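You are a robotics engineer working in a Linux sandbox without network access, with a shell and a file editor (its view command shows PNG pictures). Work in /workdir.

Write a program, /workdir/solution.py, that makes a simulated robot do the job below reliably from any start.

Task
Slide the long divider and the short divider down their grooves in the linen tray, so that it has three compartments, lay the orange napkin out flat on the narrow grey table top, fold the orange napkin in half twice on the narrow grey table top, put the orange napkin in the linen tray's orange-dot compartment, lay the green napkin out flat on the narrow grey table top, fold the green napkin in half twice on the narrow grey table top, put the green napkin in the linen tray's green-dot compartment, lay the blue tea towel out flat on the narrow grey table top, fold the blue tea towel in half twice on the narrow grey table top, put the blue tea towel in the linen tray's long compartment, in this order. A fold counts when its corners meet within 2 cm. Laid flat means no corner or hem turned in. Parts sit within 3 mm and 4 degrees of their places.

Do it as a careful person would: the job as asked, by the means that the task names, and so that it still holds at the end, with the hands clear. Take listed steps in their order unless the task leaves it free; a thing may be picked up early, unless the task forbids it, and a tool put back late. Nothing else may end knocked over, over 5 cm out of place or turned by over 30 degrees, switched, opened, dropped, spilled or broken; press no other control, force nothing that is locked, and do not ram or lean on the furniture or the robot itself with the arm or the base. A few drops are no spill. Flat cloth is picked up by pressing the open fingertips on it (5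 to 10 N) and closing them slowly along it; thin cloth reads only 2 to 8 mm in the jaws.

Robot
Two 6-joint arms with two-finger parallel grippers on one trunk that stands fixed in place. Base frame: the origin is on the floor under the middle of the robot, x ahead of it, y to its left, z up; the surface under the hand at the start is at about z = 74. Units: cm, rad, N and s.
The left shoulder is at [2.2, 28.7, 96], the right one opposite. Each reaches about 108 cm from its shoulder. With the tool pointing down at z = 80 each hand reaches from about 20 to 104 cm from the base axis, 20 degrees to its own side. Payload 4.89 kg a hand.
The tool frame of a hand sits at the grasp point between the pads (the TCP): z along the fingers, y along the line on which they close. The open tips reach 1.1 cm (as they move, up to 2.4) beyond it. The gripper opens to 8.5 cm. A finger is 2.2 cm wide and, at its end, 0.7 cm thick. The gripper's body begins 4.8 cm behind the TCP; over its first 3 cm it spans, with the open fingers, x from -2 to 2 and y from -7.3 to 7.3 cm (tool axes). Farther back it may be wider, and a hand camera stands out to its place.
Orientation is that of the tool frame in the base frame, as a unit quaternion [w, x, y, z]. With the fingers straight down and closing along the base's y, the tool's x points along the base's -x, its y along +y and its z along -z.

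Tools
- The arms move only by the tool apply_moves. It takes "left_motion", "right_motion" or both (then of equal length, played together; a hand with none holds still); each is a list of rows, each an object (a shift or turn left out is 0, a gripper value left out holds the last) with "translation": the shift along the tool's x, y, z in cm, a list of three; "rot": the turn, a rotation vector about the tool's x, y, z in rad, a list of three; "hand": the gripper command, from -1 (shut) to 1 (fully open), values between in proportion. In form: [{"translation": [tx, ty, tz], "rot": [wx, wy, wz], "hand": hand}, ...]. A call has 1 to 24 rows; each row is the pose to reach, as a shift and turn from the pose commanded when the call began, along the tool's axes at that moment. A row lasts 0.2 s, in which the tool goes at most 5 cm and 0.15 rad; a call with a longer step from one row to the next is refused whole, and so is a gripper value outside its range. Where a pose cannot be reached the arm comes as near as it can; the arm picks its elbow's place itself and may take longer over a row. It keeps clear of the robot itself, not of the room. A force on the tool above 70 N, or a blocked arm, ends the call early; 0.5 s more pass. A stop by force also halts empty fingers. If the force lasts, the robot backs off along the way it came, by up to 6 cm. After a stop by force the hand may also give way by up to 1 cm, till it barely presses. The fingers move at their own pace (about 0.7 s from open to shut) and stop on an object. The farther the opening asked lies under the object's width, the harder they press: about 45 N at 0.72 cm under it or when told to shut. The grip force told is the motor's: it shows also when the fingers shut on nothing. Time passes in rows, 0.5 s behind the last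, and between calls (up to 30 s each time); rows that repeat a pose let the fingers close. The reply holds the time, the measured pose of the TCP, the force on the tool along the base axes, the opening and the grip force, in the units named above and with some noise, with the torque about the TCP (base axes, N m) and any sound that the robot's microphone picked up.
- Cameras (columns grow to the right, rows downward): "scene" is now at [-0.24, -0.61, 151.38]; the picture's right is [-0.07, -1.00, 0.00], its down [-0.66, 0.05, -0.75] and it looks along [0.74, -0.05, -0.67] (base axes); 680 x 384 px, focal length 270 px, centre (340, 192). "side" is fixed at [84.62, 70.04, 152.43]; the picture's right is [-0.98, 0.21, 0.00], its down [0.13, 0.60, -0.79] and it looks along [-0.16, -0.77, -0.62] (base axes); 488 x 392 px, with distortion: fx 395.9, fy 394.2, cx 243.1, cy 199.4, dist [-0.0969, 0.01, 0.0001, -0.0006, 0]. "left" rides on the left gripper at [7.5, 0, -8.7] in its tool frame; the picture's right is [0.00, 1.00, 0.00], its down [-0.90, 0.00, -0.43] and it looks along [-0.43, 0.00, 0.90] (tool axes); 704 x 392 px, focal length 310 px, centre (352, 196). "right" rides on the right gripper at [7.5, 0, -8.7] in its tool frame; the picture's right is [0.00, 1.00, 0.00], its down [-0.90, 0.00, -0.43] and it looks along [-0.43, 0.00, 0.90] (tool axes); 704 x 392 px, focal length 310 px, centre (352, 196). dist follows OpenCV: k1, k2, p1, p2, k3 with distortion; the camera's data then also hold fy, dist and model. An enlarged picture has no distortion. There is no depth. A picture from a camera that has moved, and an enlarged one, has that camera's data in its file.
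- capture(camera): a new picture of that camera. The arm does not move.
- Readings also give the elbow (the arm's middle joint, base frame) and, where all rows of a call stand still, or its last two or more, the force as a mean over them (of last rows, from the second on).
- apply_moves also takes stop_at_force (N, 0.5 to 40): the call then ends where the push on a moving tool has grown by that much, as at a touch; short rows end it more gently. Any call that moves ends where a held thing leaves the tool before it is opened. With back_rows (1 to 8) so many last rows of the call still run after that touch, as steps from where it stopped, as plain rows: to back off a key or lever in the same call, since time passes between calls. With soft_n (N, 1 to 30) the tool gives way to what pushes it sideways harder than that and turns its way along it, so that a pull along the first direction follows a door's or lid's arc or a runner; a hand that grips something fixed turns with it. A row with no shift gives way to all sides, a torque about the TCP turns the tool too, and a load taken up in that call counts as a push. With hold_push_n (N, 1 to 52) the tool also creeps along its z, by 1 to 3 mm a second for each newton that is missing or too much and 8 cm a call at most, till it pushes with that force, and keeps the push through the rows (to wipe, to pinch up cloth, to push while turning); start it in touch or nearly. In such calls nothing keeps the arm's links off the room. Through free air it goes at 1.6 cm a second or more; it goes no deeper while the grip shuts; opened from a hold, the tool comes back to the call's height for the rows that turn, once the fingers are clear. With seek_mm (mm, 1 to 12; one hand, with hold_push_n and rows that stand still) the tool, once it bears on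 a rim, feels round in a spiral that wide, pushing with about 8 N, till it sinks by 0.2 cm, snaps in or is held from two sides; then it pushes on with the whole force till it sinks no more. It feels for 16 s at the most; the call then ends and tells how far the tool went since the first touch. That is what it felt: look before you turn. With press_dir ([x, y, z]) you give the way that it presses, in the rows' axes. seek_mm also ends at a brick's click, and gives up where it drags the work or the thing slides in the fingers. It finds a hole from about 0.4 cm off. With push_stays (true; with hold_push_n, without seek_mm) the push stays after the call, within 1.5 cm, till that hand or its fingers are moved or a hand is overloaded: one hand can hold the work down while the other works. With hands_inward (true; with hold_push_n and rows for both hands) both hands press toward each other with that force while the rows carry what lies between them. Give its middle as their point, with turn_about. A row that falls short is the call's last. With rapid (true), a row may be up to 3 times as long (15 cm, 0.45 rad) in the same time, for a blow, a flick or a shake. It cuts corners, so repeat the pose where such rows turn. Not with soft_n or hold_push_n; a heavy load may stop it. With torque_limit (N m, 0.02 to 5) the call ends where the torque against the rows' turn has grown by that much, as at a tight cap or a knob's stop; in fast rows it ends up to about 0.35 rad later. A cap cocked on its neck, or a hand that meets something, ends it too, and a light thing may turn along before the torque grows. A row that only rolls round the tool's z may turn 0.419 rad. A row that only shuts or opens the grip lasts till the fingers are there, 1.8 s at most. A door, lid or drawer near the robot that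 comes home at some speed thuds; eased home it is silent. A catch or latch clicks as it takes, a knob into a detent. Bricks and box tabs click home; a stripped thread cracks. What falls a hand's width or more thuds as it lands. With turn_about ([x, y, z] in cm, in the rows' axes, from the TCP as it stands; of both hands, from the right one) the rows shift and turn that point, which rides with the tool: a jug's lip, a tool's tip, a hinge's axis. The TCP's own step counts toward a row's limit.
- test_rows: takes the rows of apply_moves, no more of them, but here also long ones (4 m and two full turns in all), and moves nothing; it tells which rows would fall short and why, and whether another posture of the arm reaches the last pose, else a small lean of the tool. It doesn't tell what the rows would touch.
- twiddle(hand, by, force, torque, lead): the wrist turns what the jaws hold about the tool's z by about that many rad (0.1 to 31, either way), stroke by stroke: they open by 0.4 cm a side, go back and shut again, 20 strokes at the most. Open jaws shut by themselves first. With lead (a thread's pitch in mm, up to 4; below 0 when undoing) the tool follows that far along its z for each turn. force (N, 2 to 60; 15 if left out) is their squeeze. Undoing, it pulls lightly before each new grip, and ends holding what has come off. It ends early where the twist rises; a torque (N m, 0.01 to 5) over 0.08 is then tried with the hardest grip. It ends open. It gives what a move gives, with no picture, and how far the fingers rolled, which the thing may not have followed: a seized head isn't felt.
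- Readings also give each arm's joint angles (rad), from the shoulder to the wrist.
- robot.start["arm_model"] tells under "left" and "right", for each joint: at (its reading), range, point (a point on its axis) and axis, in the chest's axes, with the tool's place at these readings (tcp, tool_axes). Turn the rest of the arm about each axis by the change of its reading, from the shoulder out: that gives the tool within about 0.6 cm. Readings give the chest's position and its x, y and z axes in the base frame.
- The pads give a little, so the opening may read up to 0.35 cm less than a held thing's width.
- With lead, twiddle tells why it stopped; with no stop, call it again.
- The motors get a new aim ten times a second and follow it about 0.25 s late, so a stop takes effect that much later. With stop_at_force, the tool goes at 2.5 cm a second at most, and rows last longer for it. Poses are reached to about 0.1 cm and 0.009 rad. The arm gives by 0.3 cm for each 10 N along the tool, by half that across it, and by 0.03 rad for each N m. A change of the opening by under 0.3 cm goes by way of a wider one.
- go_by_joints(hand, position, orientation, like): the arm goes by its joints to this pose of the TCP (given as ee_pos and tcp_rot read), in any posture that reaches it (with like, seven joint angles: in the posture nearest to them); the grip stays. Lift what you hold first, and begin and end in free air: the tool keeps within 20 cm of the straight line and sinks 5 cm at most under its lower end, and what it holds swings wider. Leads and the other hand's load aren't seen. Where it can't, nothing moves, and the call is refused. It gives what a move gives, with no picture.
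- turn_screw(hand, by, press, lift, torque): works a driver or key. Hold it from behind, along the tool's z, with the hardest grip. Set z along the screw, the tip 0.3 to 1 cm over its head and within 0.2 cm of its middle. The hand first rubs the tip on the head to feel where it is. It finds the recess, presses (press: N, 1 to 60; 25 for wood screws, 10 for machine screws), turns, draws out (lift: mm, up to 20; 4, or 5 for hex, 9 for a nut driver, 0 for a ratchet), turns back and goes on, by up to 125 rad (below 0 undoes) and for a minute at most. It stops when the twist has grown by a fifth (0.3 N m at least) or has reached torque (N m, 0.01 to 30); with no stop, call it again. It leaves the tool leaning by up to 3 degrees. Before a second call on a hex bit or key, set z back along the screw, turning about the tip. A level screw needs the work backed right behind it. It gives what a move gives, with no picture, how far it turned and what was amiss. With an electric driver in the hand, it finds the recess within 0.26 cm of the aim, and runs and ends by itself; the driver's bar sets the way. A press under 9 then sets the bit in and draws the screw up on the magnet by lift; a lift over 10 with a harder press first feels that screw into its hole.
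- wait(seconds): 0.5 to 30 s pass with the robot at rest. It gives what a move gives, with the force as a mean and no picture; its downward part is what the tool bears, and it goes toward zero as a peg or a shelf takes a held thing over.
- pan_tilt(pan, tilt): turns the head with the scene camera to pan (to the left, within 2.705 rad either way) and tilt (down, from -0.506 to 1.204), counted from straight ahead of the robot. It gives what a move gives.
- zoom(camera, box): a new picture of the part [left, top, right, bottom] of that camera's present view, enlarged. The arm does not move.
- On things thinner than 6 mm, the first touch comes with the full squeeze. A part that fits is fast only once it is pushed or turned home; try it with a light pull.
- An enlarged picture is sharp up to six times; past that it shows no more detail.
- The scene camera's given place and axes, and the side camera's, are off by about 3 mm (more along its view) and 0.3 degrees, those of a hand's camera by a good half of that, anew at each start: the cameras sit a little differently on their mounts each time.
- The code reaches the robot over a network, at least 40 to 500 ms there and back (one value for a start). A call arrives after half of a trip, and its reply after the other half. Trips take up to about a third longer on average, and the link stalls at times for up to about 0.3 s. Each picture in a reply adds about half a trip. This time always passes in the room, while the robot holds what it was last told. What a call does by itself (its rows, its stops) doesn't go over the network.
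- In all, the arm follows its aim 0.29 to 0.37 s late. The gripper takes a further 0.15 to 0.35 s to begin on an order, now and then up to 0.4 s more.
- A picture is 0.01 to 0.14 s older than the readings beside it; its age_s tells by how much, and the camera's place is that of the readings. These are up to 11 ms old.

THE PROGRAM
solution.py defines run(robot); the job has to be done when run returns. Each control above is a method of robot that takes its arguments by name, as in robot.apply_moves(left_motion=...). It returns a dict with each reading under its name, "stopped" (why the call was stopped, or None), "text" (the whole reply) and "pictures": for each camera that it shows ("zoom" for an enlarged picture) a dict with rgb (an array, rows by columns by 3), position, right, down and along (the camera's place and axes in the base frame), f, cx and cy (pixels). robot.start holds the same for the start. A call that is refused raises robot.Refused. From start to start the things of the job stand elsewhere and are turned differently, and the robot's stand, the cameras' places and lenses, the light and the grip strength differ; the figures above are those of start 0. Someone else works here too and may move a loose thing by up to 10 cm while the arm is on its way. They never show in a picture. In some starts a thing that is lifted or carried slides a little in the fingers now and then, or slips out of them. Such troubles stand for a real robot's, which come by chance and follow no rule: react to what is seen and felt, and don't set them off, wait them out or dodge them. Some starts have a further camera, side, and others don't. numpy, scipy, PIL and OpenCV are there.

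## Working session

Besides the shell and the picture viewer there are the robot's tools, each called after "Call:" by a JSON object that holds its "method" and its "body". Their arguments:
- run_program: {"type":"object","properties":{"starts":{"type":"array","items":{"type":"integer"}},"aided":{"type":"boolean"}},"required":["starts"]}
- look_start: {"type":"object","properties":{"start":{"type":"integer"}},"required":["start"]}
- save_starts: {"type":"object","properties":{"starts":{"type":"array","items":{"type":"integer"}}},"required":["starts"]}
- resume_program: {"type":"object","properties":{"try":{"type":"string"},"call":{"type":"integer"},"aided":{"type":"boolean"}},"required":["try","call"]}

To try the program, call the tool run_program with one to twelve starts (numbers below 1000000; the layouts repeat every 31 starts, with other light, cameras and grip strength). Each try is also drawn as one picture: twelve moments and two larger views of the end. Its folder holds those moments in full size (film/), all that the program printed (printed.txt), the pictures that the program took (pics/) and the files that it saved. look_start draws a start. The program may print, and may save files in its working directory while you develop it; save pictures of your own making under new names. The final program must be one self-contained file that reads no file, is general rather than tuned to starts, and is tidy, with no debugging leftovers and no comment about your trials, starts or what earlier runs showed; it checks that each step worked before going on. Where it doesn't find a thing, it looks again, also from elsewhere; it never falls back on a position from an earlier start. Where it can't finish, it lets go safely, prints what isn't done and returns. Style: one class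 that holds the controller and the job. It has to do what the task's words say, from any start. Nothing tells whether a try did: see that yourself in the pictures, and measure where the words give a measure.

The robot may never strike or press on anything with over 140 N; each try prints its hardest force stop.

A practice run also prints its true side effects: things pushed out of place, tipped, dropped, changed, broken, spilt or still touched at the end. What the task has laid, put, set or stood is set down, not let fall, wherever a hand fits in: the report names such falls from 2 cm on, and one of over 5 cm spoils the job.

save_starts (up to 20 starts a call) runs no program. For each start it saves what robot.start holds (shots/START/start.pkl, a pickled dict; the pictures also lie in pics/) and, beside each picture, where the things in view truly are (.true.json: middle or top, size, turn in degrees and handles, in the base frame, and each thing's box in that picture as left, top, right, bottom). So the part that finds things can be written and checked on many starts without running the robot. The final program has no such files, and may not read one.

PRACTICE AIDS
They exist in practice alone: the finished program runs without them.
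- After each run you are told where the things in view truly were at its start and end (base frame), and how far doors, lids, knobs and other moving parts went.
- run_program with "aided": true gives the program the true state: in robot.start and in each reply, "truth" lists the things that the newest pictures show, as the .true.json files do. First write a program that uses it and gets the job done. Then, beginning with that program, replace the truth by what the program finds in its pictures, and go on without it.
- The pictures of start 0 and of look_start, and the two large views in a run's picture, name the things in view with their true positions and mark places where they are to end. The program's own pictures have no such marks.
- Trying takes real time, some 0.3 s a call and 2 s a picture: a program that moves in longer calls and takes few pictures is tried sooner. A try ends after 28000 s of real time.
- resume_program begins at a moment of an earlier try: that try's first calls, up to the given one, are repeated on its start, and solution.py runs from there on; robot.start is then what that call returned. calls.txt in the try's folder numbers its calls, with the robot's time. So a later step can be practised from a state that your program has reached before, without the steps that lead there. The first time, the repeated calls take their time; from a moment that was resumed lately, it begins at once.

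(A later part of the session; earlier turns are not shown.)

Call:
{"method": "run_program", "body": {"starts": [0,1,2,3,4,8,10,13,14,16,17,9], "aided": true}}

```text
start 0: the program ran to its end; ended at 300 s after 140 calls; force stops 0; side effects: none; picture: runs/009_start0/film.png
truly, at the start (base frame, cm): linen tray middle [81.7, -57.0, 76.5], turned -89.0 degrees; long divider middle [66.7, -13.8, 76.9], turned 1.0 degrees; short divider middle [70.4, -13.7, 76.9], turned 1.0 degrees; orange napkin middle [85.6, -17.9, 76.0]; narrow grey table top top [83.3, -27.0, 74.0], turned -90.0 degrees; linen tray's orange-dot compartment top [90.5, -47.4, 74.6], turned -89.0 degrees; green napkin middle [74.5, 22.8, 75.8]; linen tray's green-dot compartment top [72.6, -47.7, 74.6], turned -89.0 degrees; blue tea towel middle [88.2, 5.3, 76.0]; linen tray's long compartment top [81.9, -66.1, 74.6], turned -89.0 degrees; divider stand middle [68.7, -13.7, 74.8], turned 1.0 degrees
truly, at the end (base frame, cm): linen tray middle [81.7, -57.0, 76.5], turned -89.0 degrees; long divider middle [81.7, -56.4, 77.0], turned -89.0 degrees; short divider middle [81.6, -47.4, 77.0], turned -179.0 degrees; orange napkin middle [74.7, -23.1, 75.6]; narrow grey table top top [83.3, -27.0, 74.0], turned -90.0 degrees; linen tray's orange-dot compartment top [90.5, -47.4, 74.6], turned -89.0 degrees; green napkin middle [74.5, 22.8, 75.8]; linen tray's green-dot compartment top [72.6, -47.7, 74.6], turned -89.0 degrees; blue tea towel middle [95.1, 27.3, 76.3]; linen tray's long compartment top [81.9, -66.1, 74.6], turned -89.0 degrees

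start 1: the program ran to its end; ended at 344 s after 157 calls; force stops 0; side effects: none; picture: runs/009_start1/film.png
truly, at the start (base frame, cm): linen tray middle [83.5, -62.6, 76.5], turned 96.0 degrees; long divider middle [67.0, -8.7, 76.9], turned -1.0 degrees; short divider middle [70.7, -8.8, 76.9], turned -1.0 degrees; orange napkin middle [81.4, -20.6, 75.9]; narrow grey table top top [83.3, -27.0, 74.0], turned -90.0 degrees; linen tray's orange-dot compartment top [75.5, -72.9, 74.6], turned 96.0 degrees; green napkin middle [74.5, 22.8, 75.8]; linen tray's green-dot compartment top [93.3, -71.1, 74.6], turned 96.0 degrees; blue tea towel middle [88.2, 5.3, 76.0]; linen tray's long compartment top [82.6, -53.6, 74.6], turned 96.0 degrees; divider stand middle [69.0, -8.8, 74.8], turned -1.0 degrees; door middle [5.0, -97.2, 99.9], turned to 0.0 degrees (shut 0.0, open 100.0)
truly, at the end (base frame, cm): linen tray middle [83.5, -62.6, 76.5], turned 96.0 degrees; long divider middle [83.6, -63.2, 77.0], turned 96.0 degrees; short divider middle [84.4, -71.8, 77.0], turned -175.0 degrees; orange napkin middle [74.3, -74.2, 77.2]; narrow grey table top top [83.3, -27.0, 74.0], turned -90.0 degrees; linen tray's orange-dot compartment top [75.5, -72.9, 74.6], turned 96.0 degrees; green napkin middle [69.3, -2.7, 74.3]; linen tray's green-dot compartment top [93.3, -71.1, 74.6], turned 96.0 degrees; blue tea towel middle [89.9, 17.4, 75.3]; linen tray's long compartment top [82.6, -53.6, 74.6], turned 96.0 degrees
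truly, parts that move: door turns from 0 (shut) to 100 (open) degrees: 0 at the start, 0 to 0 on the way, 0 at the end

start 2: the program ran to its end; ended at 380 s after 158 calls; force stops 0; side effects: none; picture: runs/009_start2/film.png
truly, at the start (base frame, cm): linen tray middle [82.7, -57.8, 76.5], turned -90.0 degrees; long divider middle [64.6, -12.7, 76.9], turned 1.0 degrees; short divider middle [68.3, -12.6, 76.9], turned 1.0 degrees; orange napkin middle [83.9, -18.2, 75.7]; narrow grey table top top [83.3, -27.0, 74.0], turned -90.0 degrees; linen tray's orange-dot compartment top [91.6, -48.3, 74.6], turned -90.0 degrees; green napkin middle [74.5, 22.8, 75.8]; linen tray's green-dot compartment top [73.7, -48.4, 74.6], turned -90.0 degrees; blue tea towel middle [88.2, 5.3, 76.0]; linen tray's long compartment top [82.7, -66.8, 74.6], turned -90.0 degrees; divider stand middle [66.6, -12.7, 74.8], turned 1.0 degrees
truly, at the end (base frame, cm): linen tray middle [82.7, -57.8, 76.5], turned -90.0 degrees; long divider middle [82.6, -57.2, 77.0], turned -90.0 degrees; short divider middle [82.6, -48.5, 77.0], turned -180.0 degrees; orange napkin middle [90.2, -47.6, 76.7]; narrow grey table top top [83.3, -27.0, 74.0], turned -90.0 degrees; linen tray's orange-dot compartment top [91.6, -48.3, 74.6], turned -90.0 degrees; green napkin middle [74.0, -48.5, 76.8]; linen tray's green-dot compartment top [73.7, -48.4, 74.6], turned -90.0 degrees; blue tea towel middle [83.4, -18.8, 75.0]; linen tray's long compartment top [82.7, -66.8, 74.6], turned -90.0 degrees

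start 3: the program ran to its end; ended at 344 s after 156 calls; force stops 0; side effects: none; picture: runs/009_start3/film.png
truly, at the start (base frame, cm): linen tray middle [82.7, -62.4, 76.5], turned 81.0 degrees; long divider middle [70.4, -7.8, 76.9], turned -5.0 degrees; short divider middle [74.1, -8.1, 76.9], turned -5.0 degrees; orange napkin middle [82.8, -18.2, 76.0]; narrow grey table top top [83.3, -27.0, 74.0], turned -90.0 degrees; linen tray's orange-dot compartment top [72.4, -70.3, 74.6], turned 81.0 degrees; green napkin middle [74.5, 22.8, 75.8]; linen tray's green-dot compartment top [90.1, -73.1, 74.6], turned 81.0 degrees; blue tea towel middle [88.2, 5.3, 76.0]; linen tray's long compartment top [84.1, -53.4, 74.6], turned 81.0 degrees; divider stand middle [72.4, -8.0, 74.8], turned -5.0 degrees
truly, at the end (base frame, cm): linen tray middle [82.8, -62.4, 76.5], turned 81.0 degrees; long divider middle [82.8, -63.0, 77.0], turned 81.0 degrees; short divider middle [81.4, -71.8, 77.0], turned 171.0 degrees; orange napkin middle [71.4, -6.6, 74.8]; narrow grey table top top [83.3, -27.0, 74.0], turned -90.0 degrees; linen tray's orange-dot compartment top [72.5, -70.3, 74.6], turned 81.0 degrees; green napkin middle [66.3, 0.2, 74.8]; linen tray's green-dot compartment top [90.1, -73.1, 74.6], turned 81.0 degrees; blue tea towel middle [94.9, 26.5, 76.2]; linen tray's long compartment top [84.2, -53.4, 74.6], turned 81.0 degrees

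start 4: the program ran to its end; ended at 368 s after 162 calls; force stops 0; side effects: none; picture: runs/009_start4/film.png
truly, at the start (base frame, cm): linen tray middle [81.3, -57.6, 76.5], turned -89.0 degrees; long divider middle [66.3, -10.3, 76.9], turned -13.0 degrees; short divider middle [69.9, -11.1, 76.9], turned -13.0 degrees; orange napkin middle [87.8, -17.8, 76.0]; narrow grey table top top [83.3, -27.0, 74.0], turned -90.0 degrees; linen tray's orange-dot compartment top [90.1, -48.0, 74.6], turned -89.0 degrees; green napkin middle [74.5, 22.8, 75.8]; linen tray's green-dot compartment top [72.2, -48.2, 74.6], turned -89.0 degrees; blue tea towel middle [88.2, 5.3, 76.0]; linen tray's long compartment top [81.4, -66.6, 74.6], turned -89.0 degrees; divider stand middle [68.3, -10.7, 74.8], turned -13.0 degrees
truly, at the end (base frame, cm): linen tray middle [81.2, -57.6, 76.5], turned -89.0 degrees; long divider middle [81.2, -56.8, 77.0], turned -89.0 degrees; short divider middle [81.1, -48.0, 77.0], turned -179.0 degrees; orange napkin middle [88.2, -47.1, 76.9]; narrow grey table top top [83.3, -27.0, 74.0], turned -90.0 degrees; linen tray's orange-dot compartment top [90.1, -48.0, 74.6], turned -89.0 degrees; green napkin middle [78.0, -7.8, 75.0]; linen tray's green-dot compartment top [72.2, -48.2, 74.6], turned -89.0 degrees; blue tea towel middle [94.6, 26.4, 76.2]; linen tray's long compartment top [81.4, -66.6, 74.6], turned -89.0 degrees

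start 8: the program ran to its end; ended at 309 s after 124 calls; force stops 0; side effects: blue towel is still touched; picture: runs/009_start8/film.png
truly, at the start (base frame, cm): linen tray middle [81.3, -58.1, 76.5], turned -91.0 degrees; long divider middle [67.2, -8.1, 76.9], turned 15.0 degrees; short divider middle [70.8, -7.2, 76.9], turned 15.0 degrees; orange napkin middle [87.3, -16.0, 76.0]; narrow grey table top top [83.3, -27.0, 74.0], turned -90.0 degrees; linen tray's orange-dot compartment top [90.4, -48.8, 74.6], turned -91.0 degrees; green napkin middle [74.5, 22.8, 75.8]; linen tray's green-dot compartment top [72.5, -48.6, 74.6], turned -91.0 degrees; blue tea towel middle [88.2, 5.3, 76.0]; linen tray's long compartment top [81.2, -67.2, 74.6], turned -91.0 degrees; divider stand middle [69.1, -7.6, 74.8], turned 15.0 degrees
truly, at the end (base frame, cm): linen tray middle [81.3, -58.1, 76.5], turned -91.0 degrees; long divider middle [81.3, -57.4, 77.0], turned -91.0 degrees; short divider middle [81.4, -48.6, 77.0], turned 179.0 degrees; orange napkin middle [89.0, -49.9, 76.7]; narrow grey table top top [83.3, -27.0, 74.0], turned -90.0 degrees; linen tray's orange-dot compartment top [90.4, -48.8, 74.6], turned -91.0 degrees; green napkin middle [73.0, -48.4, 77.2]; linen tray's green-dot compartment top [72.5, -48.6, 74.6], turned -91.0 degrees; blue tea towel middle [96.2, 25.3, 91.5]; linen tray's long compartment top [81.2, -67.2, 74.6], turned -91.0 degrees

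start 10: the program ran to its end; ended at 145 s after 49 calls; force stops 0; side effects: none; picture: runs/009_start10/film.png
truly, at the start (base frame, cm): linen tray middle [83.2, -55.7, 76.5], turned 92.0 degrees; long divider middle [65.7, -9.3, 76.9], turned -3.0 degrees; short divider middle [69.4, -9.5, 76.9], turned -3.0 degrees; orange napkin middle [87.9, -16.7, 75.9]; narrow grey table top top [83.3, -27.0, 74.0], turned -90.0 degrees; linen tray's orange-dot compartment top [74.6, -65.5, 74.6], turned 92.0 degrees; green napkin middle [74.5, 22.8, 75.8]; linen tray's green-dot compartment top [92.5, -64.8, 74.6], turned 92.0 degrees; blue tea towel middle [88.2, 5.3, 76.0]; linen tray's long compartment top [82.8, -46.7, 74.6], turned 92.0 degrees; divider stand middle [67.7, -9.4, 74.8], turned -3.0 degrees
truly, at the end (base frame, cm): linen tray middle [82.9, -55.6, 76.5], turned 92.0 degrees; long divider middle [84.2, -53.0, 77.5], turned -6.0 degrees; short divider middle [82.7, -64.5, 77.0], turned -178.0 degrees; orange napkin middle [87.9, -16.7, 75.9]; narrow grey table top top [83.3, -27.0, 74.0], turned -90.0 degrees; linen tray's orange-dot compartment top [74.3, -65.3, 74.6], turned 92.0 degrees; green napkin middle [74.5, 22.8, 75.8]; linen tray's green-dot compartment top [92.2, -64.7, 74.6], turned 92.0 degrees; blue tea towel middle [88.2, 5.3, 76.0]; linen tray's long compartment top [82.6, -46.5, 74.6], turned 92.0 degrees

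start 13: the program ran to its end; ended at 341 s after 148 calls; force stops 0; side effects: none; picture: runs/009_start13/film.png
truly, at the start (base frame, cm): linen tray middle [82.3, -59.2, 76.5], turned -91.0 degrees; long divider middle [68.9, -8.9, 76.9], turned -12.0 degrees; short divider middle [72.5, -9.6, 76.9], turned -12.0 degrees; orange napkin middle [90.7, -20.1, 75.9]; narrow grey table top top [83.3, -27.0, 74.0], turned -90.0 degrees; linen tray's orange-dot compartment top [91.4, -49.9, 74.6], turned -91.0 degrees; green napkin middle [74.5, 22.8, 75.8]; linen tray's green-dot compartment top [73.5, -49.6, 74.6], turned -91.0 degrees; blue tea towel middle [88.2, 5.3, 76.0]; linen tray's long compartment top [82.1, -68.3, 74.6], turned -91.0 degrees; divider stand middle [70.8, -9.3, 74.8], turned -12.0 degrees
truly, at the end (base frame, cm): linen tray middle [82.3, -59.2, 76.5], turned -91.0 degrees; long divider middle [82.3, -58.5, 77.0], turned -91.0 degrees; short divider middle [82.5, -49.6, 77.0], turned 179.0 degrees; orange napkin middle [90.1, -51.8, 76.8]; narrow grey table top top [83.3, -27.0, 74.0], turned -90.0 degrees; linen tray's orange-dot compartment top [91.4, -49.9, 74.6], turned -91.0 degrees; green napkin middle [78.0, -5.5, 74.7]; linen tray's green-dot compartment top [73.5, -49.6, 74.6], turned -91.0 degrees; blue tea towel middle [95.0, 25.7, 76.4]; linen tray's long compartment top [82.1, -68.3, 74.6], turned -91.0 degrees

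start 14: the program ran to its end; ended at 371 s after 162 calls; force stops 0; side effects: none; picture: runs/009_start14/film.png
truly, at the start (base frame, cm): linen tray middle [83.1, -60.2, 76.5], turned -174.0 degrees; long divider middle [66.5, -19.1, 76.9], turned -7.0 degrees; short divider middle [70.2, -19.6, 76.9], turned -7.0 degrees; orange napkin middle [82.4, -20.7, 75.9]; narrow grey table top top [83.3, -27.0, 74.0], turned -90.0 degrees; linen tray's orange-dot compartment top [93.4, -68.1, 74.6], turned -174.0 degrees; green napkin middle [74.5, 22.8, 75.8]; linen tray's green-dot compartment top [91.7, -50.3, 74.6], turned -174.0 degrees; blue tea towel middle [88.2, 5.3, 76.0]; linen tray's long compartment top [74.1, -61.1, 74.6], turned -174.0 degrees; divider stand middle [68.5, -19.4, 74.8], turned -7.0 degrees
truly, at the end (base frame, cm): linen tray middle [83.1, -60.2, 76.5], turned -174.0 degrees; long divider middle [83.9, -60.1, 77.0], turned -175.0 degrees; short divider middle [92.6, -59.3, 77.0], turned -84.0 degrees; orange napkin middle [92.1, -67.9, 76.9]; narrow grey table top top [83.3, -27.0, 74.0], turned -90.0 degrees; linen tray's orange-dot compartment top [93.4, -68.1, 74.6], turned -174.0 degrees; green napkin middle [92.1, -50.4, 77.8]; linen tray's green-dot compartment top [91.7, -50.3, 74.6], turned -174.0 degrees; blue tea towel middle [77.2, -5.2, 75.5]; linen tray's long compartment top [74.1, -61.1, 74.6], turned -174.0 degrees

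start 16: the program ran to its end; ended at 204 s after 86 calls; force stops 0; side effects: none; picture: runs/009_start16/film.png
truly, at the start (base frame, cm): linen tray middle [82.5, -59.1, 76.5], turned -94.0 degrees; long divider middle [66.5, -14.3, 76.9], turned -2.0 degrees; short divider middle [70.2, -14.4, 76.9], turned -2.0 degrees; orange napkin middle [83.2, -17.8, 75.9]; narrow grey table top top [83.3, -27.0, 74.0], turned -90.0 degrees; linen tray's orange-dot compartment top [92.0, -50.2, 74.6], turned -94.0 degrees; green napkin middle [74.5, 22.8, 75.8]; linen tray's green-dot compartment top [74.1, -49.1, 74.6], turned -94.0 degrees; blue tea towel middle [88.2, 5.3, 76.0]; linen tray's long compartment top [81.9, -68.1, 74.6], turned -94.0 degrees; divider stand middle [68.5, -14.3, 74.8], turned -2.0 degrees
truly, at the end (base frame, cm): linen tray middle [82.5, -59.1, 76.5], turned -94.0 degrees; long divider middle [82.5, -58.4, 77.0], turned -94.0 degrees; short divider middle [83.1, -49.6, 77.0], turned 176.0 degrees; orange napkin middle [76.5, -10.2, 74.7]; narrow grey table top top [83.3, -27.0, 74.0], turned -90.0 degrees; linen tray's orange-dot compartment top [92.0, -50.2, 74.6], turned -94.0 degrees; green napkin middle [74.5, 22.8, 75.8]; linen tray's green-dot compartment top [74.1, -49.1, 74.6], turned -94.0 degrees; blue tea towel middle [95.2, 27.2, 76.2]; linen tray's long compartment top [81.9, -68.1, 74.6], turned -94.0 degrees

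start 17: the program ran to its end; ended at 341 s after 162 calls; force stops 0; side effects: none; picture: runs/009_start17/film.png
truly, at the start (base frame, cm): linen tray middle [81.8, -58.0, 76.5], turned -87.0 degrees; long divider middle [64.6, -15.4, 76.9], turned 6.0 degrees; short divider middle [68.3, -15.1, 76.9], turned 6.0 degrees; orange napkin middle [86.5, -22.8, 76.0]; narrow grey table top top [83.3, -27.0, 74.0], turned -90.0 degrees; linen tray's orange-dot compartment top [90.2, -48.1, 74.6], turned -87.0 degrees; green napkin middle [74.5, 22.8, 75.8]; linen tray's green-dot compartment top [72.4, -49.0, 74.6], turned -87.0 degrees; blue tea towel middle [88.2, 5.3, 76.0]; linen tray's long compartment top [82.2, -67.0, 74.6], turned -87.0 degrees; divider stand middle [66.6, -15.2, 74.8], turned 6.0 degrees
truly, at the end (base frame, cm): linen tray middle [81.8, -58.0, 76.5], turned -87.0 degrees; long divider middle [81.8, -57.3, 77.0], turned -87.0 degrees; short divider middle [81.4, -48.6, 79.3], turned -177.0 degrees; orange napkin middle [88.5, -49.1, 76.9]; narrow grey table top top [83.3, -27.0, 74.0], turned -90.0 degrees; linen tray's orange-dot compartment top [90.2, -48.1, 74.6], turned -87.0 degrees; green napkin middle [79.7, -6.7, 75.0]; linen tray's green-dot compartment top [72.4, -49.0, 74.6], turned -87.0 degrees; blue tea towel middle [89.1, 15.8, 75.9]; linen tray's long compartment top [82.2, -67.0, 74.6], turned -87.0 degrees

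start 9: the program ran to its end; ended at 338 s after 148 calls; force stops 1, the hardest at 70 N; side effects: none; picture: runs/009_start9/film.png
truly, at the start (base frame, cm): linen tray middle [82.6, -56.0, 76.5], turned -90.0 degrees; long divider middle [61.2, -33.3, 76.4], turned -3.0 degrees; short divider middle [68.4, -16.0, 76.9], turned 0.0 degrees; orange napkin middle [83.7, -21.7, 76.1]; narrow grey table top top [83.3, -27.0, 74.0], turned -90.0 degrees; linen tray's orange-dot compartment top [91.5, -46.5, 74.6], turned -90.0 degrees; green napkin middle [74.5, 22.8, 75.8]; linen tray's green-dot compartment top [73.6, -46.5, 74.6], turned -90.0 degrees; blue tea towel middle [88.2, 5.3, 76.0]; linen tray's long compartment top [82.6, -65.0, 74.6], turned -90.0 degrees; door middle [5.0, -97.2, 99.9], turned to 0.0 degrees (shut 0.0, open 100.0); divider stand middle [66.7, -16.0, 74.8], turned 0.0 degrees
truly, at the end (base frame, cm): linen tray middle [82.6, -56.0, 76.5], turned -90.0 degrees; long divider middle [82.2, -55.4, 77.5], turned 174.0 degrees; short divider middle [92.0, -47.3, 74.9], turned -15.0 degrees; orange napkin middle [88.3, -21.3, 75.4]; narrow grey table top top [83.3, -27.0, 74.0], turned -90.0 degrees; linen tray's orange-dot compartment top [91.6, -46.5, 74.6], turned -90.0 degrees; green napkin middle [74.3, -47.4, 77.0]; linen tray's green-dot compartment top [73.7, -46.5, 74.6], turned -90.0 degrees; blue tea towel middle [80.8, -26.0, 75.5]; linen tray's long compartment top [82.6, -65.0, 74.6], turned -90.0 degrees
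truly, parts that move: door turns from 0 (shut) to 100 (open) degrees: 0 at the start, 0 to 0 on the way, 0 at the end
```

```bash
cd /workdir; ls; ls runs | tail -20; wc -l src/*
```

```text
build.sh
dev
pics
runs
shots
solution.py
src
start0
008_start1
008_start2
008_start24
008_start3
008_start6
008_start7
008_start8
008_start9
009_start0
009_start1
009_start10
009_start13
009_start14
009_start16
009_start17
009_start2
009_start3
009_start4
009_start8
009_start9
  194 src/a_head.py
  200 src/a_view.py
   67 src/a_xcloth.py
  147 src/b_motion.py
   68 src/base0.py
  141 src/base1.py
  165 src/c_rigid.py
  128 src/d_cloth.py
   24 src/e1.py
   32 src/e2.py
   74 src/e3.py
   19 src/e4.py
   18 src/e5.py
   93 src/e6.py
   52 src/z_dev.py
 1422 total
```

```bash
cd /workdir; cat src/a_head.py src/a_view.py src/a_xcloth.py
```

```text
"""Fits the dividers into the linen tray, then flattens, folds and stows three cloths.

Lengths are in cm and angles in rad, in the robot's base frame. A hand's pose is the array
[x, y, z, yaw, lean_x, lean_y]: the place of the shut finger tips, the turn about the vertical,
and the way and angle by which the fingers lean from straight down.
"""
from collections import namedtuple
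from itertools import combinations, product

import cv2
import numpy as np
from scipy import ndimage
from scipy.optimize import least_squares
from scipy.spatial.transform import Rotation

HANDS = ("left", "right")
SIDE = {"left": 1, "right": -1}
OTHER = {"left": "right", "right": "left"}

TABLE_Z = 74.0
TIP = 2.4                     # from the TCP to the shut finger tips
OPEN = 8.5
TOOL_DOWN = np.diag([-1.0, 1.0, -1.0])
CAMERA_AT = np.array([7.5, 0.0, -8.7])
ARM_BASE = {hand: np.array([6.0, 42.0 * SIDE[hand], 96.0]) for hand in HANDS}
UPPER_ARM, FOREARM, WRIST_OFFSET, WRIST_LINK, HAND_LENGTH = 42.5, 39.2, 13.4, 10.0, 26.6
MAX_STRETCH = 79.5            # from the shoulder to the end of the forearm
MAX_ROLL = 2.85               # of the last joint
REST = {hand: np.array([50.0, 32.0 * SIDE[hand], 105.0, 0, 0, 0]) for hand in HANDS}

TRAY_SIZE, TRAY_FLOOR_Z, TRAY_RIM_Z = (38.0, 36.8), 74.6, 79.0
DOTS = {"orange": (-9.45, 8.95), "green": (-9.45, -8.95)}        # in the tray's frame
STAND_SIZE, STAND_FLOOR_Z = (5.4, 15.0), 74.5
DIVIDER_HEIGHT, DIVIDER_CHAMFER, DIVIDER_GRIP = 4.8, 0.45, 2.4
Divider = namedtuple("Divider", "name size seat ribbed")           # seat: in the tray's frame
DIVIDERS = (Divider("long divider", (0.6, 35.0), (-0.4, 0.0, 0.0), True),
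            Divider("short divider", (0.6, 17.3), (-9.45, 0.0, np.pi / 2), False))
Cloth = namedtuple("Cloth", "name colour size compartment")        # compartment: in the tray's frame
CLOTHS = (Cloth("orange napkin", "orange", (28.0, 28.0), DOTS["orange"]),
          Cloth("green napkin", "green", (28.0, 28.0), DOTS["green"]),
          Cloth("blue tea towel", "blue", (30.0, 42.0), (9.05, 0.0)))
TABLE_FRONT, TABLE_BACK = 61.0, 105.6


class Trouble(Exception):
    """A step did not work out."""


# ---------------------------------------------------------------- geometry

def wrap(angle, period=2 * np.pi):
    return (angle + period / 2) % period - period / 2


def norm(vector):
    return np.linalg.norm(vector, axis=-1)


def unit(vector):
    vector = np.asarray(vector, float)
    return vector / np.maximum(norm(vector), 1e-9)[..., None]


def heading(angle):
    return np.array([np.cos(angle), np.sin(angle)])


def bearing(vector):
    return np.arctan2(vector[..., 1], vector[..., 0])


def cross2(a, b):
    return a[..., 0] * b[..., 1] - a[..., 1] * b[..., 0]


def at_height(points, z):
    points = np.asarray(points, float)[..., :2]
    return np.concatenate([points, np.broadcast_to(z, points.shape[:-1])[..., None]], -1)


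def placed(place, points):
    """Points given in the frame of a thing at place = (x, y, yaw), in the base frame."""
    points = np.array(points, float)
    c, s = heading(place[2])
    points[..., :2] = points[..., :2] @ np.array([[c, s], [-s, c]]) + place[:2]
    return points


def compose(place, inner):
    """The place in the base frame of a thing whose place is `inner` in another thing's frame."""
    return np.append(placed(place, inner[:2]), place[2] + inner[2])


def rectangle(length, width):
    return np.array([[1, 1], [-1, 1], [-1, -1], [1, -1]]) * [length / 2, width / 2]


def pose(xy, z, yaw=0.0, lean=(0.0, 0.0)):
    return np.array([xy[0], xy[1], z, yaw, lean[0], lean[1]], float)


def shifted(poses, dx=0.0, dy=0.0, dz=0.0):
    return poses + np.array([dx, dy, dz, 0, 0, 0])


def tool_axes(poses):
    """Rotation matrices of the tool frame."""
    poses = np.asarray(poses, float)
    zero = np.zeros_like(poses[..., 0])
    lean = Rotation.from_rotvec(np.stack([poses[..., 5], -poses[..., 4], zero], -1))
    turn = Rotation.from_rotvec(np.stack([zero, zero, poses[..., 3]], -1))
    return (lean * turn).as_matrix() @ TOOL_DOWN


def pose_of(hand, tcp, axes):
    """The pose of a hand whose tool frame has this origin and these axes."""
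    along = axes[:, 2]
    lean = unit(along[:2]) * np.arctan2(norm(along[:2]), -along[2])
    turn = Rotation.from_rotvec([-lean[1], lean[0], 0]).as_matrix() @ axes @ TOOL_DOWN
    tips = tcp + TIP * along
    outward = arm_bearing(hand, tips - HAND_LENGTH * along)
    return pose(tips, tips[2], outward + wrap(bearing(turn[:, 0]) - outward), lean)


def arm_bearing(hand, wrist):
    """The direction of the upright plane in which the arm lies with its wrist there."""
    offset = np.asarray(wrist)[..., :2] - ARM_BASE[hand][:2]
    return bearing(offset) + SIDE[hand] * np.arcsin(np.minimum(1, WRIST_OFFSET / norm(offset)))


Arm = namedtuple("Arm", "axes wrist link outward sideways stretch roll")


def arm_at(hand, poses):
    """How the arm stands at these poses."""
    axes = tool_axes(poses)
    wrist = poses[..., :3] - HAND_LENGTH * axes[..., 2]
    angle = arm_bearing(hand, wrist)
    outward = at_height(np.moveaxis(heading(angle), 0, -1), 0.0)
    sideways = np.cross([0, 0, 1], outward)
    link = unit(np.cross(axes[..., 2], sideways))
    end = wrist - WRIST_LINK * link - ARM_BASE[hand]
    stretch = np.hypot((end * outward).sum(-1), end[..., 2])
    roll = np.arctan2((link * axes[..., 1]).sum(-1), -(link * axes[..., 0]).sum(-1))
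    rough = poses[..., 3] - angle
    return Arm(axes, wrist, link, outward, sideways * SIDE[hand], stretch, rough + wrap(roll - rough))


def within_reach(hand, poses):
    """These poses, with the fingers leaning outward wherever the arm would fall short."""
    poses = np.array(poses, float)
    for _ in range(12):
        excess = np.maximum(arm_at(hand, poses).stretch - MAX_STRETCH, 0)
        if np.all(excess < 0.1):
            break
        away = unit(poses[..., :2] - ARM_BASE[hand][:2])
        poses[..., 4:] += away * np.minimum(excess / 25, 0.2)[..., None]
    return poses


def handy_yaw(hand, xy, yaw, period=2 * np.pi):
    """The equivalent of this yaw that rolls the wrist least."""
    outward = arm_bearing(hand, xy)
    return outward + wrap(yaw - outward, period)


def arm_spheres(hand, poses, gap):
    """Centres and radii of spheres that cover the hand, the wrist and the forearm."""
    arm = arm_at(hand, poses)
    parts = [(7.5, 0, -11.1, 2.7), (4.5, 0, -14, 2.0), (0, 0, -11.5, 3.8), (0, 0, -15.5, 4.2),
             (0, 0, -20, 4.3), (0, 0, -25, 5.5), (0, 0, -29, 5.5)]
    for side in (1, -1):
        parts += [(0, side * (gap / 2 + 0.4), -1.3, 1.2), (0, side * (gap / 2 + 1.2), -4.5, 1.5),
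                  (0, side * (4.4 + 0.11 * gap), -9, 2.1)]
    parts = np.array(parts)
    centres = poses[..., None, :3] + parts[:, :3] @ np.swapaxes(arm.axes, -1, -2)
    joint = arm.wrist - WRIST_LINK * arm.link
    end = joint + WRIST_OFFSET * arm.sideways
    span = unit(end - ARM_BASE[hand])
    upward = np.cross(span, arm.sideways * SIDE[hand])
    bend = np.arccos(np.clip((arm.stretch ** 2 + FOREARM ** 2 - UPPER_ARM ** 2)
                             / (2 * arm.stretch * FOREARM), -1, 1))[..., None]
    to_elbow = np.sin(bend) * upward - np.cos(bend) * span
    links = [joint + 4 * arm.link, joint - 2 * arm.link, (joint + end) / 2, end]
    links += [end + k * to_elbow for k in (7, 14, 21, 28)]
    return (np.concatenate([centres, np.stack(links, -2)], -2),
            np.concatenate([parts[:, 3], [5.5] * 4, [4.8] * 4]))


def arm_clearance(left, right, gap=OPEN):
    """The least distance between the two arms at these poses."""
    (a, a_radii), (b, b_radii) = arm_spheres("left", left, gap), arm_spheres("right", right, gap)
    return (norm(a[..., None, :] - b[..., None, :, :]) - a_radii[:, None] - b_radii).min((-1, -2))



# ---------------------------------------------------------------- pictures

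COLOURS = {                   # ranges of hue and saturation
    "wood": ((29, 66), (0.24, 0.8)),
    "brown": ((8, 29), (0.22, 0.64)),
    "orange": ((8, 30.5), (0.42, 1.0)),
    "green": ((85, 165), (0.22, 1.0)),
    "blue": ((207, 250), (0.28, 1.0)),
}


def white_balance(rgb):
    """Channel gains that turn the nearly grey parts of a picture grey."""
    pixels = rgb[::3, ::3].reshape(-1, 3).astype(np.float32)
    pixels = pixels[(pixels.min(1) > 50) & (pixels.max(1) < 235)]
    gains = np.ones(3, np.float32)
    for limit in (0.3, 0.12):
        greys = pixels * gains
        greys = greys[greys.min(1) > (1 - limit) * greys.max(1)]
        if len(greys) > 100:
            gains /= np.median(greys / greys.mean(1, keepdims=True), 0)
    return gains


class View:
    """A picture with its camera. `mount` corrects the camera's place (a shift and a turn)."""

    def __init__(self, picture, white, mount):
        self.rgb = picture["rgb"].astype(np.float32) * white / 255
        smooth = cv2.GaussianBlur(self.rgb, (0, 0), 0.7)
        self.hue, self.saturation, self.value = cv2.split(cv2.cvtColor(smooth, cv2.COLOR_RGB2HSV))
        red, green, blue = cv2.split(smooth)
        self.chroma = np.maximum([red - green, (red + green) / 2 - blue], 0)
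        self.focal = picture["f"]
        self.centre = np.array([picture["cx"], picture["cy"]]) - 0.5
        self.told_position = np.array(picture["position"], float)
        self.told_axes = np.array([picture[k] for k in ("right", "down", "along")], float).T
        self.clear = np.ones(self.hue.shape, bool)
        self.correct(mount)

    def correct(self, mount):
        self.position = self.told_position + self.told_axes @ mount[:3]
        self.axes = self.told_axes @ Rotation.from_rotvec(mount[3:]).as_matrix()

    def project(self, points):
        local = (np.asarray(points) - self.position) @ self.axes
        return self.centre + self.focal * local[..., :2] / np.maximum(local[..., 2:], 1e-3)

    def rays(self, pixels):
        return unit(at_height((np.asarray(pixels) - self.centre) / self.focal, 1.0) @ self.axes.T)

    def on_plane(self, pixels, z):
        rays = self.rays(pixels)
        return self.position[:2] + rays[..., :2] * (z - self.position[2]) / np.minimum(rays[..., 2:], -1e-3)

    def sample(self, image, pixels, outside=0.0):
        coordinates = np.moveaxis(np.asarray(pixels)[..., ::-1], -1, 0)
        return ndimage.map_coordinates(np.asarray(image, np.float32), coordinates, order=1, cval=outside)

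    def sees(self, points):
        return self.sample(self.clear, self.project(points)) > 0.5

    def mask(self, colour):
        (hue_from, hue_to), (least, most) = COLOURS[colour]
        return ((self.hue >= hue_from) & (self.hue <= hue_to) & (self.value > 0.08)
                & (self.saturation >= least) & (self.saturation <= most))

    def share(self, colour, points):
        """The share of these points that shows this colour."""
        return self.sample(self.mask(colour), self.project(points)).mean()

    def hide_fingers(self):
        """Marks where a hand camera's own open fingers cover the picture."""
        rays = (np.stack(np.indices(self.hue.shape)[::-1], -1) - self.centre) / self.focal
        across, down = abs(rays[..., 0]), rays[..., 1]
        self.clear &= (across < 0.33) | (down < np.clip(0.13 + 0.75 * (across - 0.45), 0.13, 0.42))

    def hide_spheres(self, centres, radii):
        rays = self.rays(np.stack(np.indices(self.hue.shape)[::-1], -1))
        for offset, radius in zip(centres - self.position, radii):
            self.clear &= rays @ offset < np.sqrt(max(offset @ offset - radius ** 2, 0))


# ---------------------------------------------------------------- finding rigid things

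CELL = 0.25                   # of the maps of the table
MAP_ORIGIN = np.array([52.0, -110.0])
MAP = np.stack(np.meshgrid(np.arange(240), np.arange(640), indexing="ij"), -1) * CELL + MAP_ORIGIN


def beyond(place, size, points):
    """How far points lie outside a rectangle; below zero inside it."""
    local = placed([0, 0, -place[2]], np.asarray(points)[..., :2] - place[:2])
    return (abs(local) - np.array(size[:2]) / 2).max(-1)


def colour_map(views, colour, z):
    """For each cell of the map, how well the views agree that it has this colour at height z."""
    points = at_height(MAP, z)
    total, count = np.full(MAP.shape[:2], 0.0005), np.full(MAP.shape[:2], 0.001)
    for view in views:
        seen = view.sees(points)
        total += seen * view.sample(view.mask(colour), view.project(points))
        count += seen
    return (total / count).astype(np.float32)


def match_rectangle(image, size, margin, step):
    """The place where a rectangle stands out best from its surroundings in a map, and how well."""
    half = int((np.hypot(*size[:2]) / 2 + margin + 2) / CELL)
    points = np.stack(np.mgrid[-half:half + 1, -half:half + 1], -1) * CELL
    best = (-np.inf, None)
    for yaw in np.arange(0, np.pi, step):
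        distance = beyond(np.array([0, 0, yaw]), size, points)
        inside = (distance < 0.05) & (distance > -3)
        outside = (distance > margin) & (distance < margin + 1.5)
        kernel = (inside / inside.sum() - outside / outside.sum()).astype(np.float32)
        scores = cv2.filter2D(image, -1, kernel, borderType=cv2.BORDER_REPLICATE)
        cell = np.unravel_index(scores.argmax(), scores.shape)
        if scores[cell] > best[0]:
            best = (scores[cell], np.append(MAP[cell], yaw))
    return best[1], best[0]


def box_outline(view, place, size, low, high):
    """Points on the edges that bound a box in a view, and the edges' directions, in its frame."""
    corners = rectangle(*size)
    camera = placed([0, 0, -place[2]], view.position[:2] - place[:2])
    points, directions = [], []
    for start, end in zip(corners, np.roll(corners, -1, 0)):
        count = max(int(norm(end - start)), 5)
        along = start + np.linspace(0, 1, count + 4)[2:-2, None] * (end - start)
        points.append(at_height(along, high if cross2(end - start, camera - start) > 0 else low))
        directions.append(at_height(np.tile(unit(end - start), (count, 1)), 0.0))
    return np.concatenate(points), np.concatenate(directions)


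def find_edges(view, points, directions, reach):
    """The strongest changes of colour within `reach` cm across an anticlockwise outline; a change
    from a woody colour to a paler one counts most. Returns which points have one, its pixels,
    and the outline's normals in the picture."""
    pixels = view.project(points)
    normals = unit(view.project(points + 0.1 * directions) - pixels)[:, ::-1] * [-1, 1]
    scale = view.focal / norm(points - view.position)
    offsets = np.linspace(-1, 1, 61) * (reach * scale[:, None] + 2)
    lines = pixels[:, None] + offsets[..., None] * normals[:, None]
    profiles = np.stack([view.sample(channel, lines, np.nan) for channel in view.chroma], -1)
    changes = np.nan_to_num(np.gradient(profiles, axis=1)) / np.diff(offsets)[:, :1, None]
    slopes = norm(changes) * np.where(changes @ [1, 0.5] < 0, 1, 0.3)
    peak = slopes.max(1, keepdims=True)
    near = abs(offsets - np.take_along_axis(offsets, slopes.argmax(1)[:, None], 1)) < 2
    weights = np.maximum(slopes - 0.5 * peak, 0) * near + 1e-12
    found = (peak[:, 0] > 0.012) & (view.sample(view.clear, lines).min(1) > 0.5)
    shift = (weights * offsets).sum(1) / weights.sum(1)
    return found, (pixels + shift[:, None] * normals)[found], normals[found]


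def fit_box(views, place, size, low, high, reaches, slack=0.02, mount=None):
    """Refines a box's place on its edges in the views, and with it the camera's mount if one is
    given. Its size may be off by about `slack`. Returns place, size and the share of edges that fit."""
    def misses(values):
        result = []
        for view, points, pixels, normals in edges:
            if mount is not None:
                view.correct(values[5:])
            model = placed(values, points * [*values[3:5], 1])
            result.append(((view.project(model) - pixels) * normals).sum(1))
        return np.concatenate(result + [(values - expected) / spread[:len(values)]])

    spread = np.array([100, 100, 100, slack, slack, 0.2, 0.2, 0.3, 0.004, 0.004, 0.004])
    values = np.array([*place, *size, *([] if mount is None else mount)], float)
    expected = np.where(np.arange(len(values)) < 5, values, 0)
    for reach in reaches:
        edges, total = [], 0
        for view in views:
            points, directions = box_outline(view, values, values[3:5], low, high)
            found, pixels, normals = find_edges(view, placed(values, points),
                                                placed([0, 0, values[2]], directions), reach)
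            edges.append((view, points[found] / [*values[3:5], 1], pixels, normals))
            total += len(points)
        values = least_squares(misses, values, loss="cauchy", f_scale=0.3 + 3 * reach, x_scale="jac").x
    fitting = (abs(misses(values)[:-len(values)]) < 1.2).sum() / total
    if mount is not None:
        mount[:] = values[5:]
    return values[:3], values[3:5], fitting


def centre_between_ends(view, place, length, z):
    """Measures both ends of a thin strip along its y. Returns its place and its length."""
    ends = []
    for side in (1, -1):
        points = at_height(placed(place, np.linspace([-0.15, length / 2], [0.15, length / 2], 5) * side), z)
        directions = at_height(np.tile(-side * heading(place[2]), (5, 1)), 0.0)
        found, pixels, _ = find_edges(view, points, directions, 1.3)
        if not found.any():
            return place, np.nan
        ends.append(np.median((view.on_plane(pixels, z) - place[:2]) @ heading(place[2] + np.pi / 2)))
    return compose(place, (0, np.mean(ends), 0)), ends[0] - ends[1]


# ---------------------------------------------------------------- finding cloth

Tip = namedtuple("Tip", "xy outward angles index")


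def map_coordinates(points):
    return np.moveaxis((np.asarray(points)[..., :2] - MAP_ORIGIN) / CELL, -1, 0)


class Shape:
    """A cloth's outline on the table."""
    STEP = 0.25

    def __init__(self, views, colour, z=TABLE_Z + 0.3):
        self.views = views
        image = ndimage.gaussian_filter(colour_map(views, colour, z), 0.6)
        solid = (image > 0.62) & (MAP[..., 0] < TABLE_BACK + 2)
        labels, count = ndimage.label(ndimage.binary_opening(solid, np.ones((5, 5))))
        sizes = np.bincount(labels.ravel())[1:] * CELL ** 2
        if not count or sizes.max() < 45:
            raise Trouble(f"no {colour} cloth is in sight")
        core = labels == 1 + sizes.argmax()
        self.mask = ndimage.binary_fill_holes(ndimage.binary_dilation(core, iterations=12, mask=solid))
        self.area = self.mask.sum() * CELL ** 2
        self.centre = MAP[self.mask].mean(0)
        contours = cv2.findContours(self.mask.astype(np.uint8), cv2.RETR_EXTERNAL, cv2.CHAIN_APPROX_NONE)[0]
        ring = max(contours, key=len)[:, 0, ::-1] * CELL + MAP_ORIGIN
        ring = ndimage.gaussian_filter1d(ring, 0.8, axis=0, mode="wrap")
        if cross2(ring, np.roll(ring, -1, 0)).sum() < 0:
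            ring = ring[::-1]
        ring = np.vstack([ring, ring[:1]])
        run = np.concatenate([[0], np.cumsum(norm(np.diff(ring, axis=0)))])
        marks = np.arange(0, run[-1], self.STEP)
        self.outline = np.stack([np.interp(marks, run, column) for column in ring.T], -1)

    def angles(self, reach):
        """At each point of the outline, the inner angle at this scale and the outward direction."""
        steps = round(reach / self.STEP)
        ahead = unit(np.roll(self.outline, -steps, 0) - self.outline)
        behind = unit(np.roll(self.outline, steps, 0) - self.outline)
        angle = (bearing(behind) - bearing(ahead)) % (2 * np.pi)
        return angle, bearing(ahead) + angle / 2 + np.pi

    def tips(self):
        scales = [self.angles(reach) for reach in (1.0, 2.0, 4.0)]
        angle = (scales[0][0] + scales[1][0]) / 2
        lowest = ndimage.minimum_filter1d(angle, 17, mode="wrap")
        return [Tip(self.outline[k], scales[1][1][k], [scale[0][k] for scale in scales], k)
                for k in np.flatnonzero((angle == lowest) & (angle < 2.5))]

    def covers(self, points):
        return ndimage.map_coordinates(self.mask, map_coordinates(points), order=0)

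    def box(self):
        """The place and size of the smallest rectangle round the cloth, its x nearest to the base's."""
        centre, size, angle = cv2.minAreaRect(self.outline.astype(np.float32))
        quarters = round(angle / 90)
        return np.array([*centre, np.radians(angle - 90 * quarters)]), np.roll(size, quarters) + CELL

    def corners(self):
        place, size = self.box()
        return placed(place, rectangle(*size))

    def corner_gaps(self):
        return norm(self.corners()[:, None] - self.outline).min(1)
```

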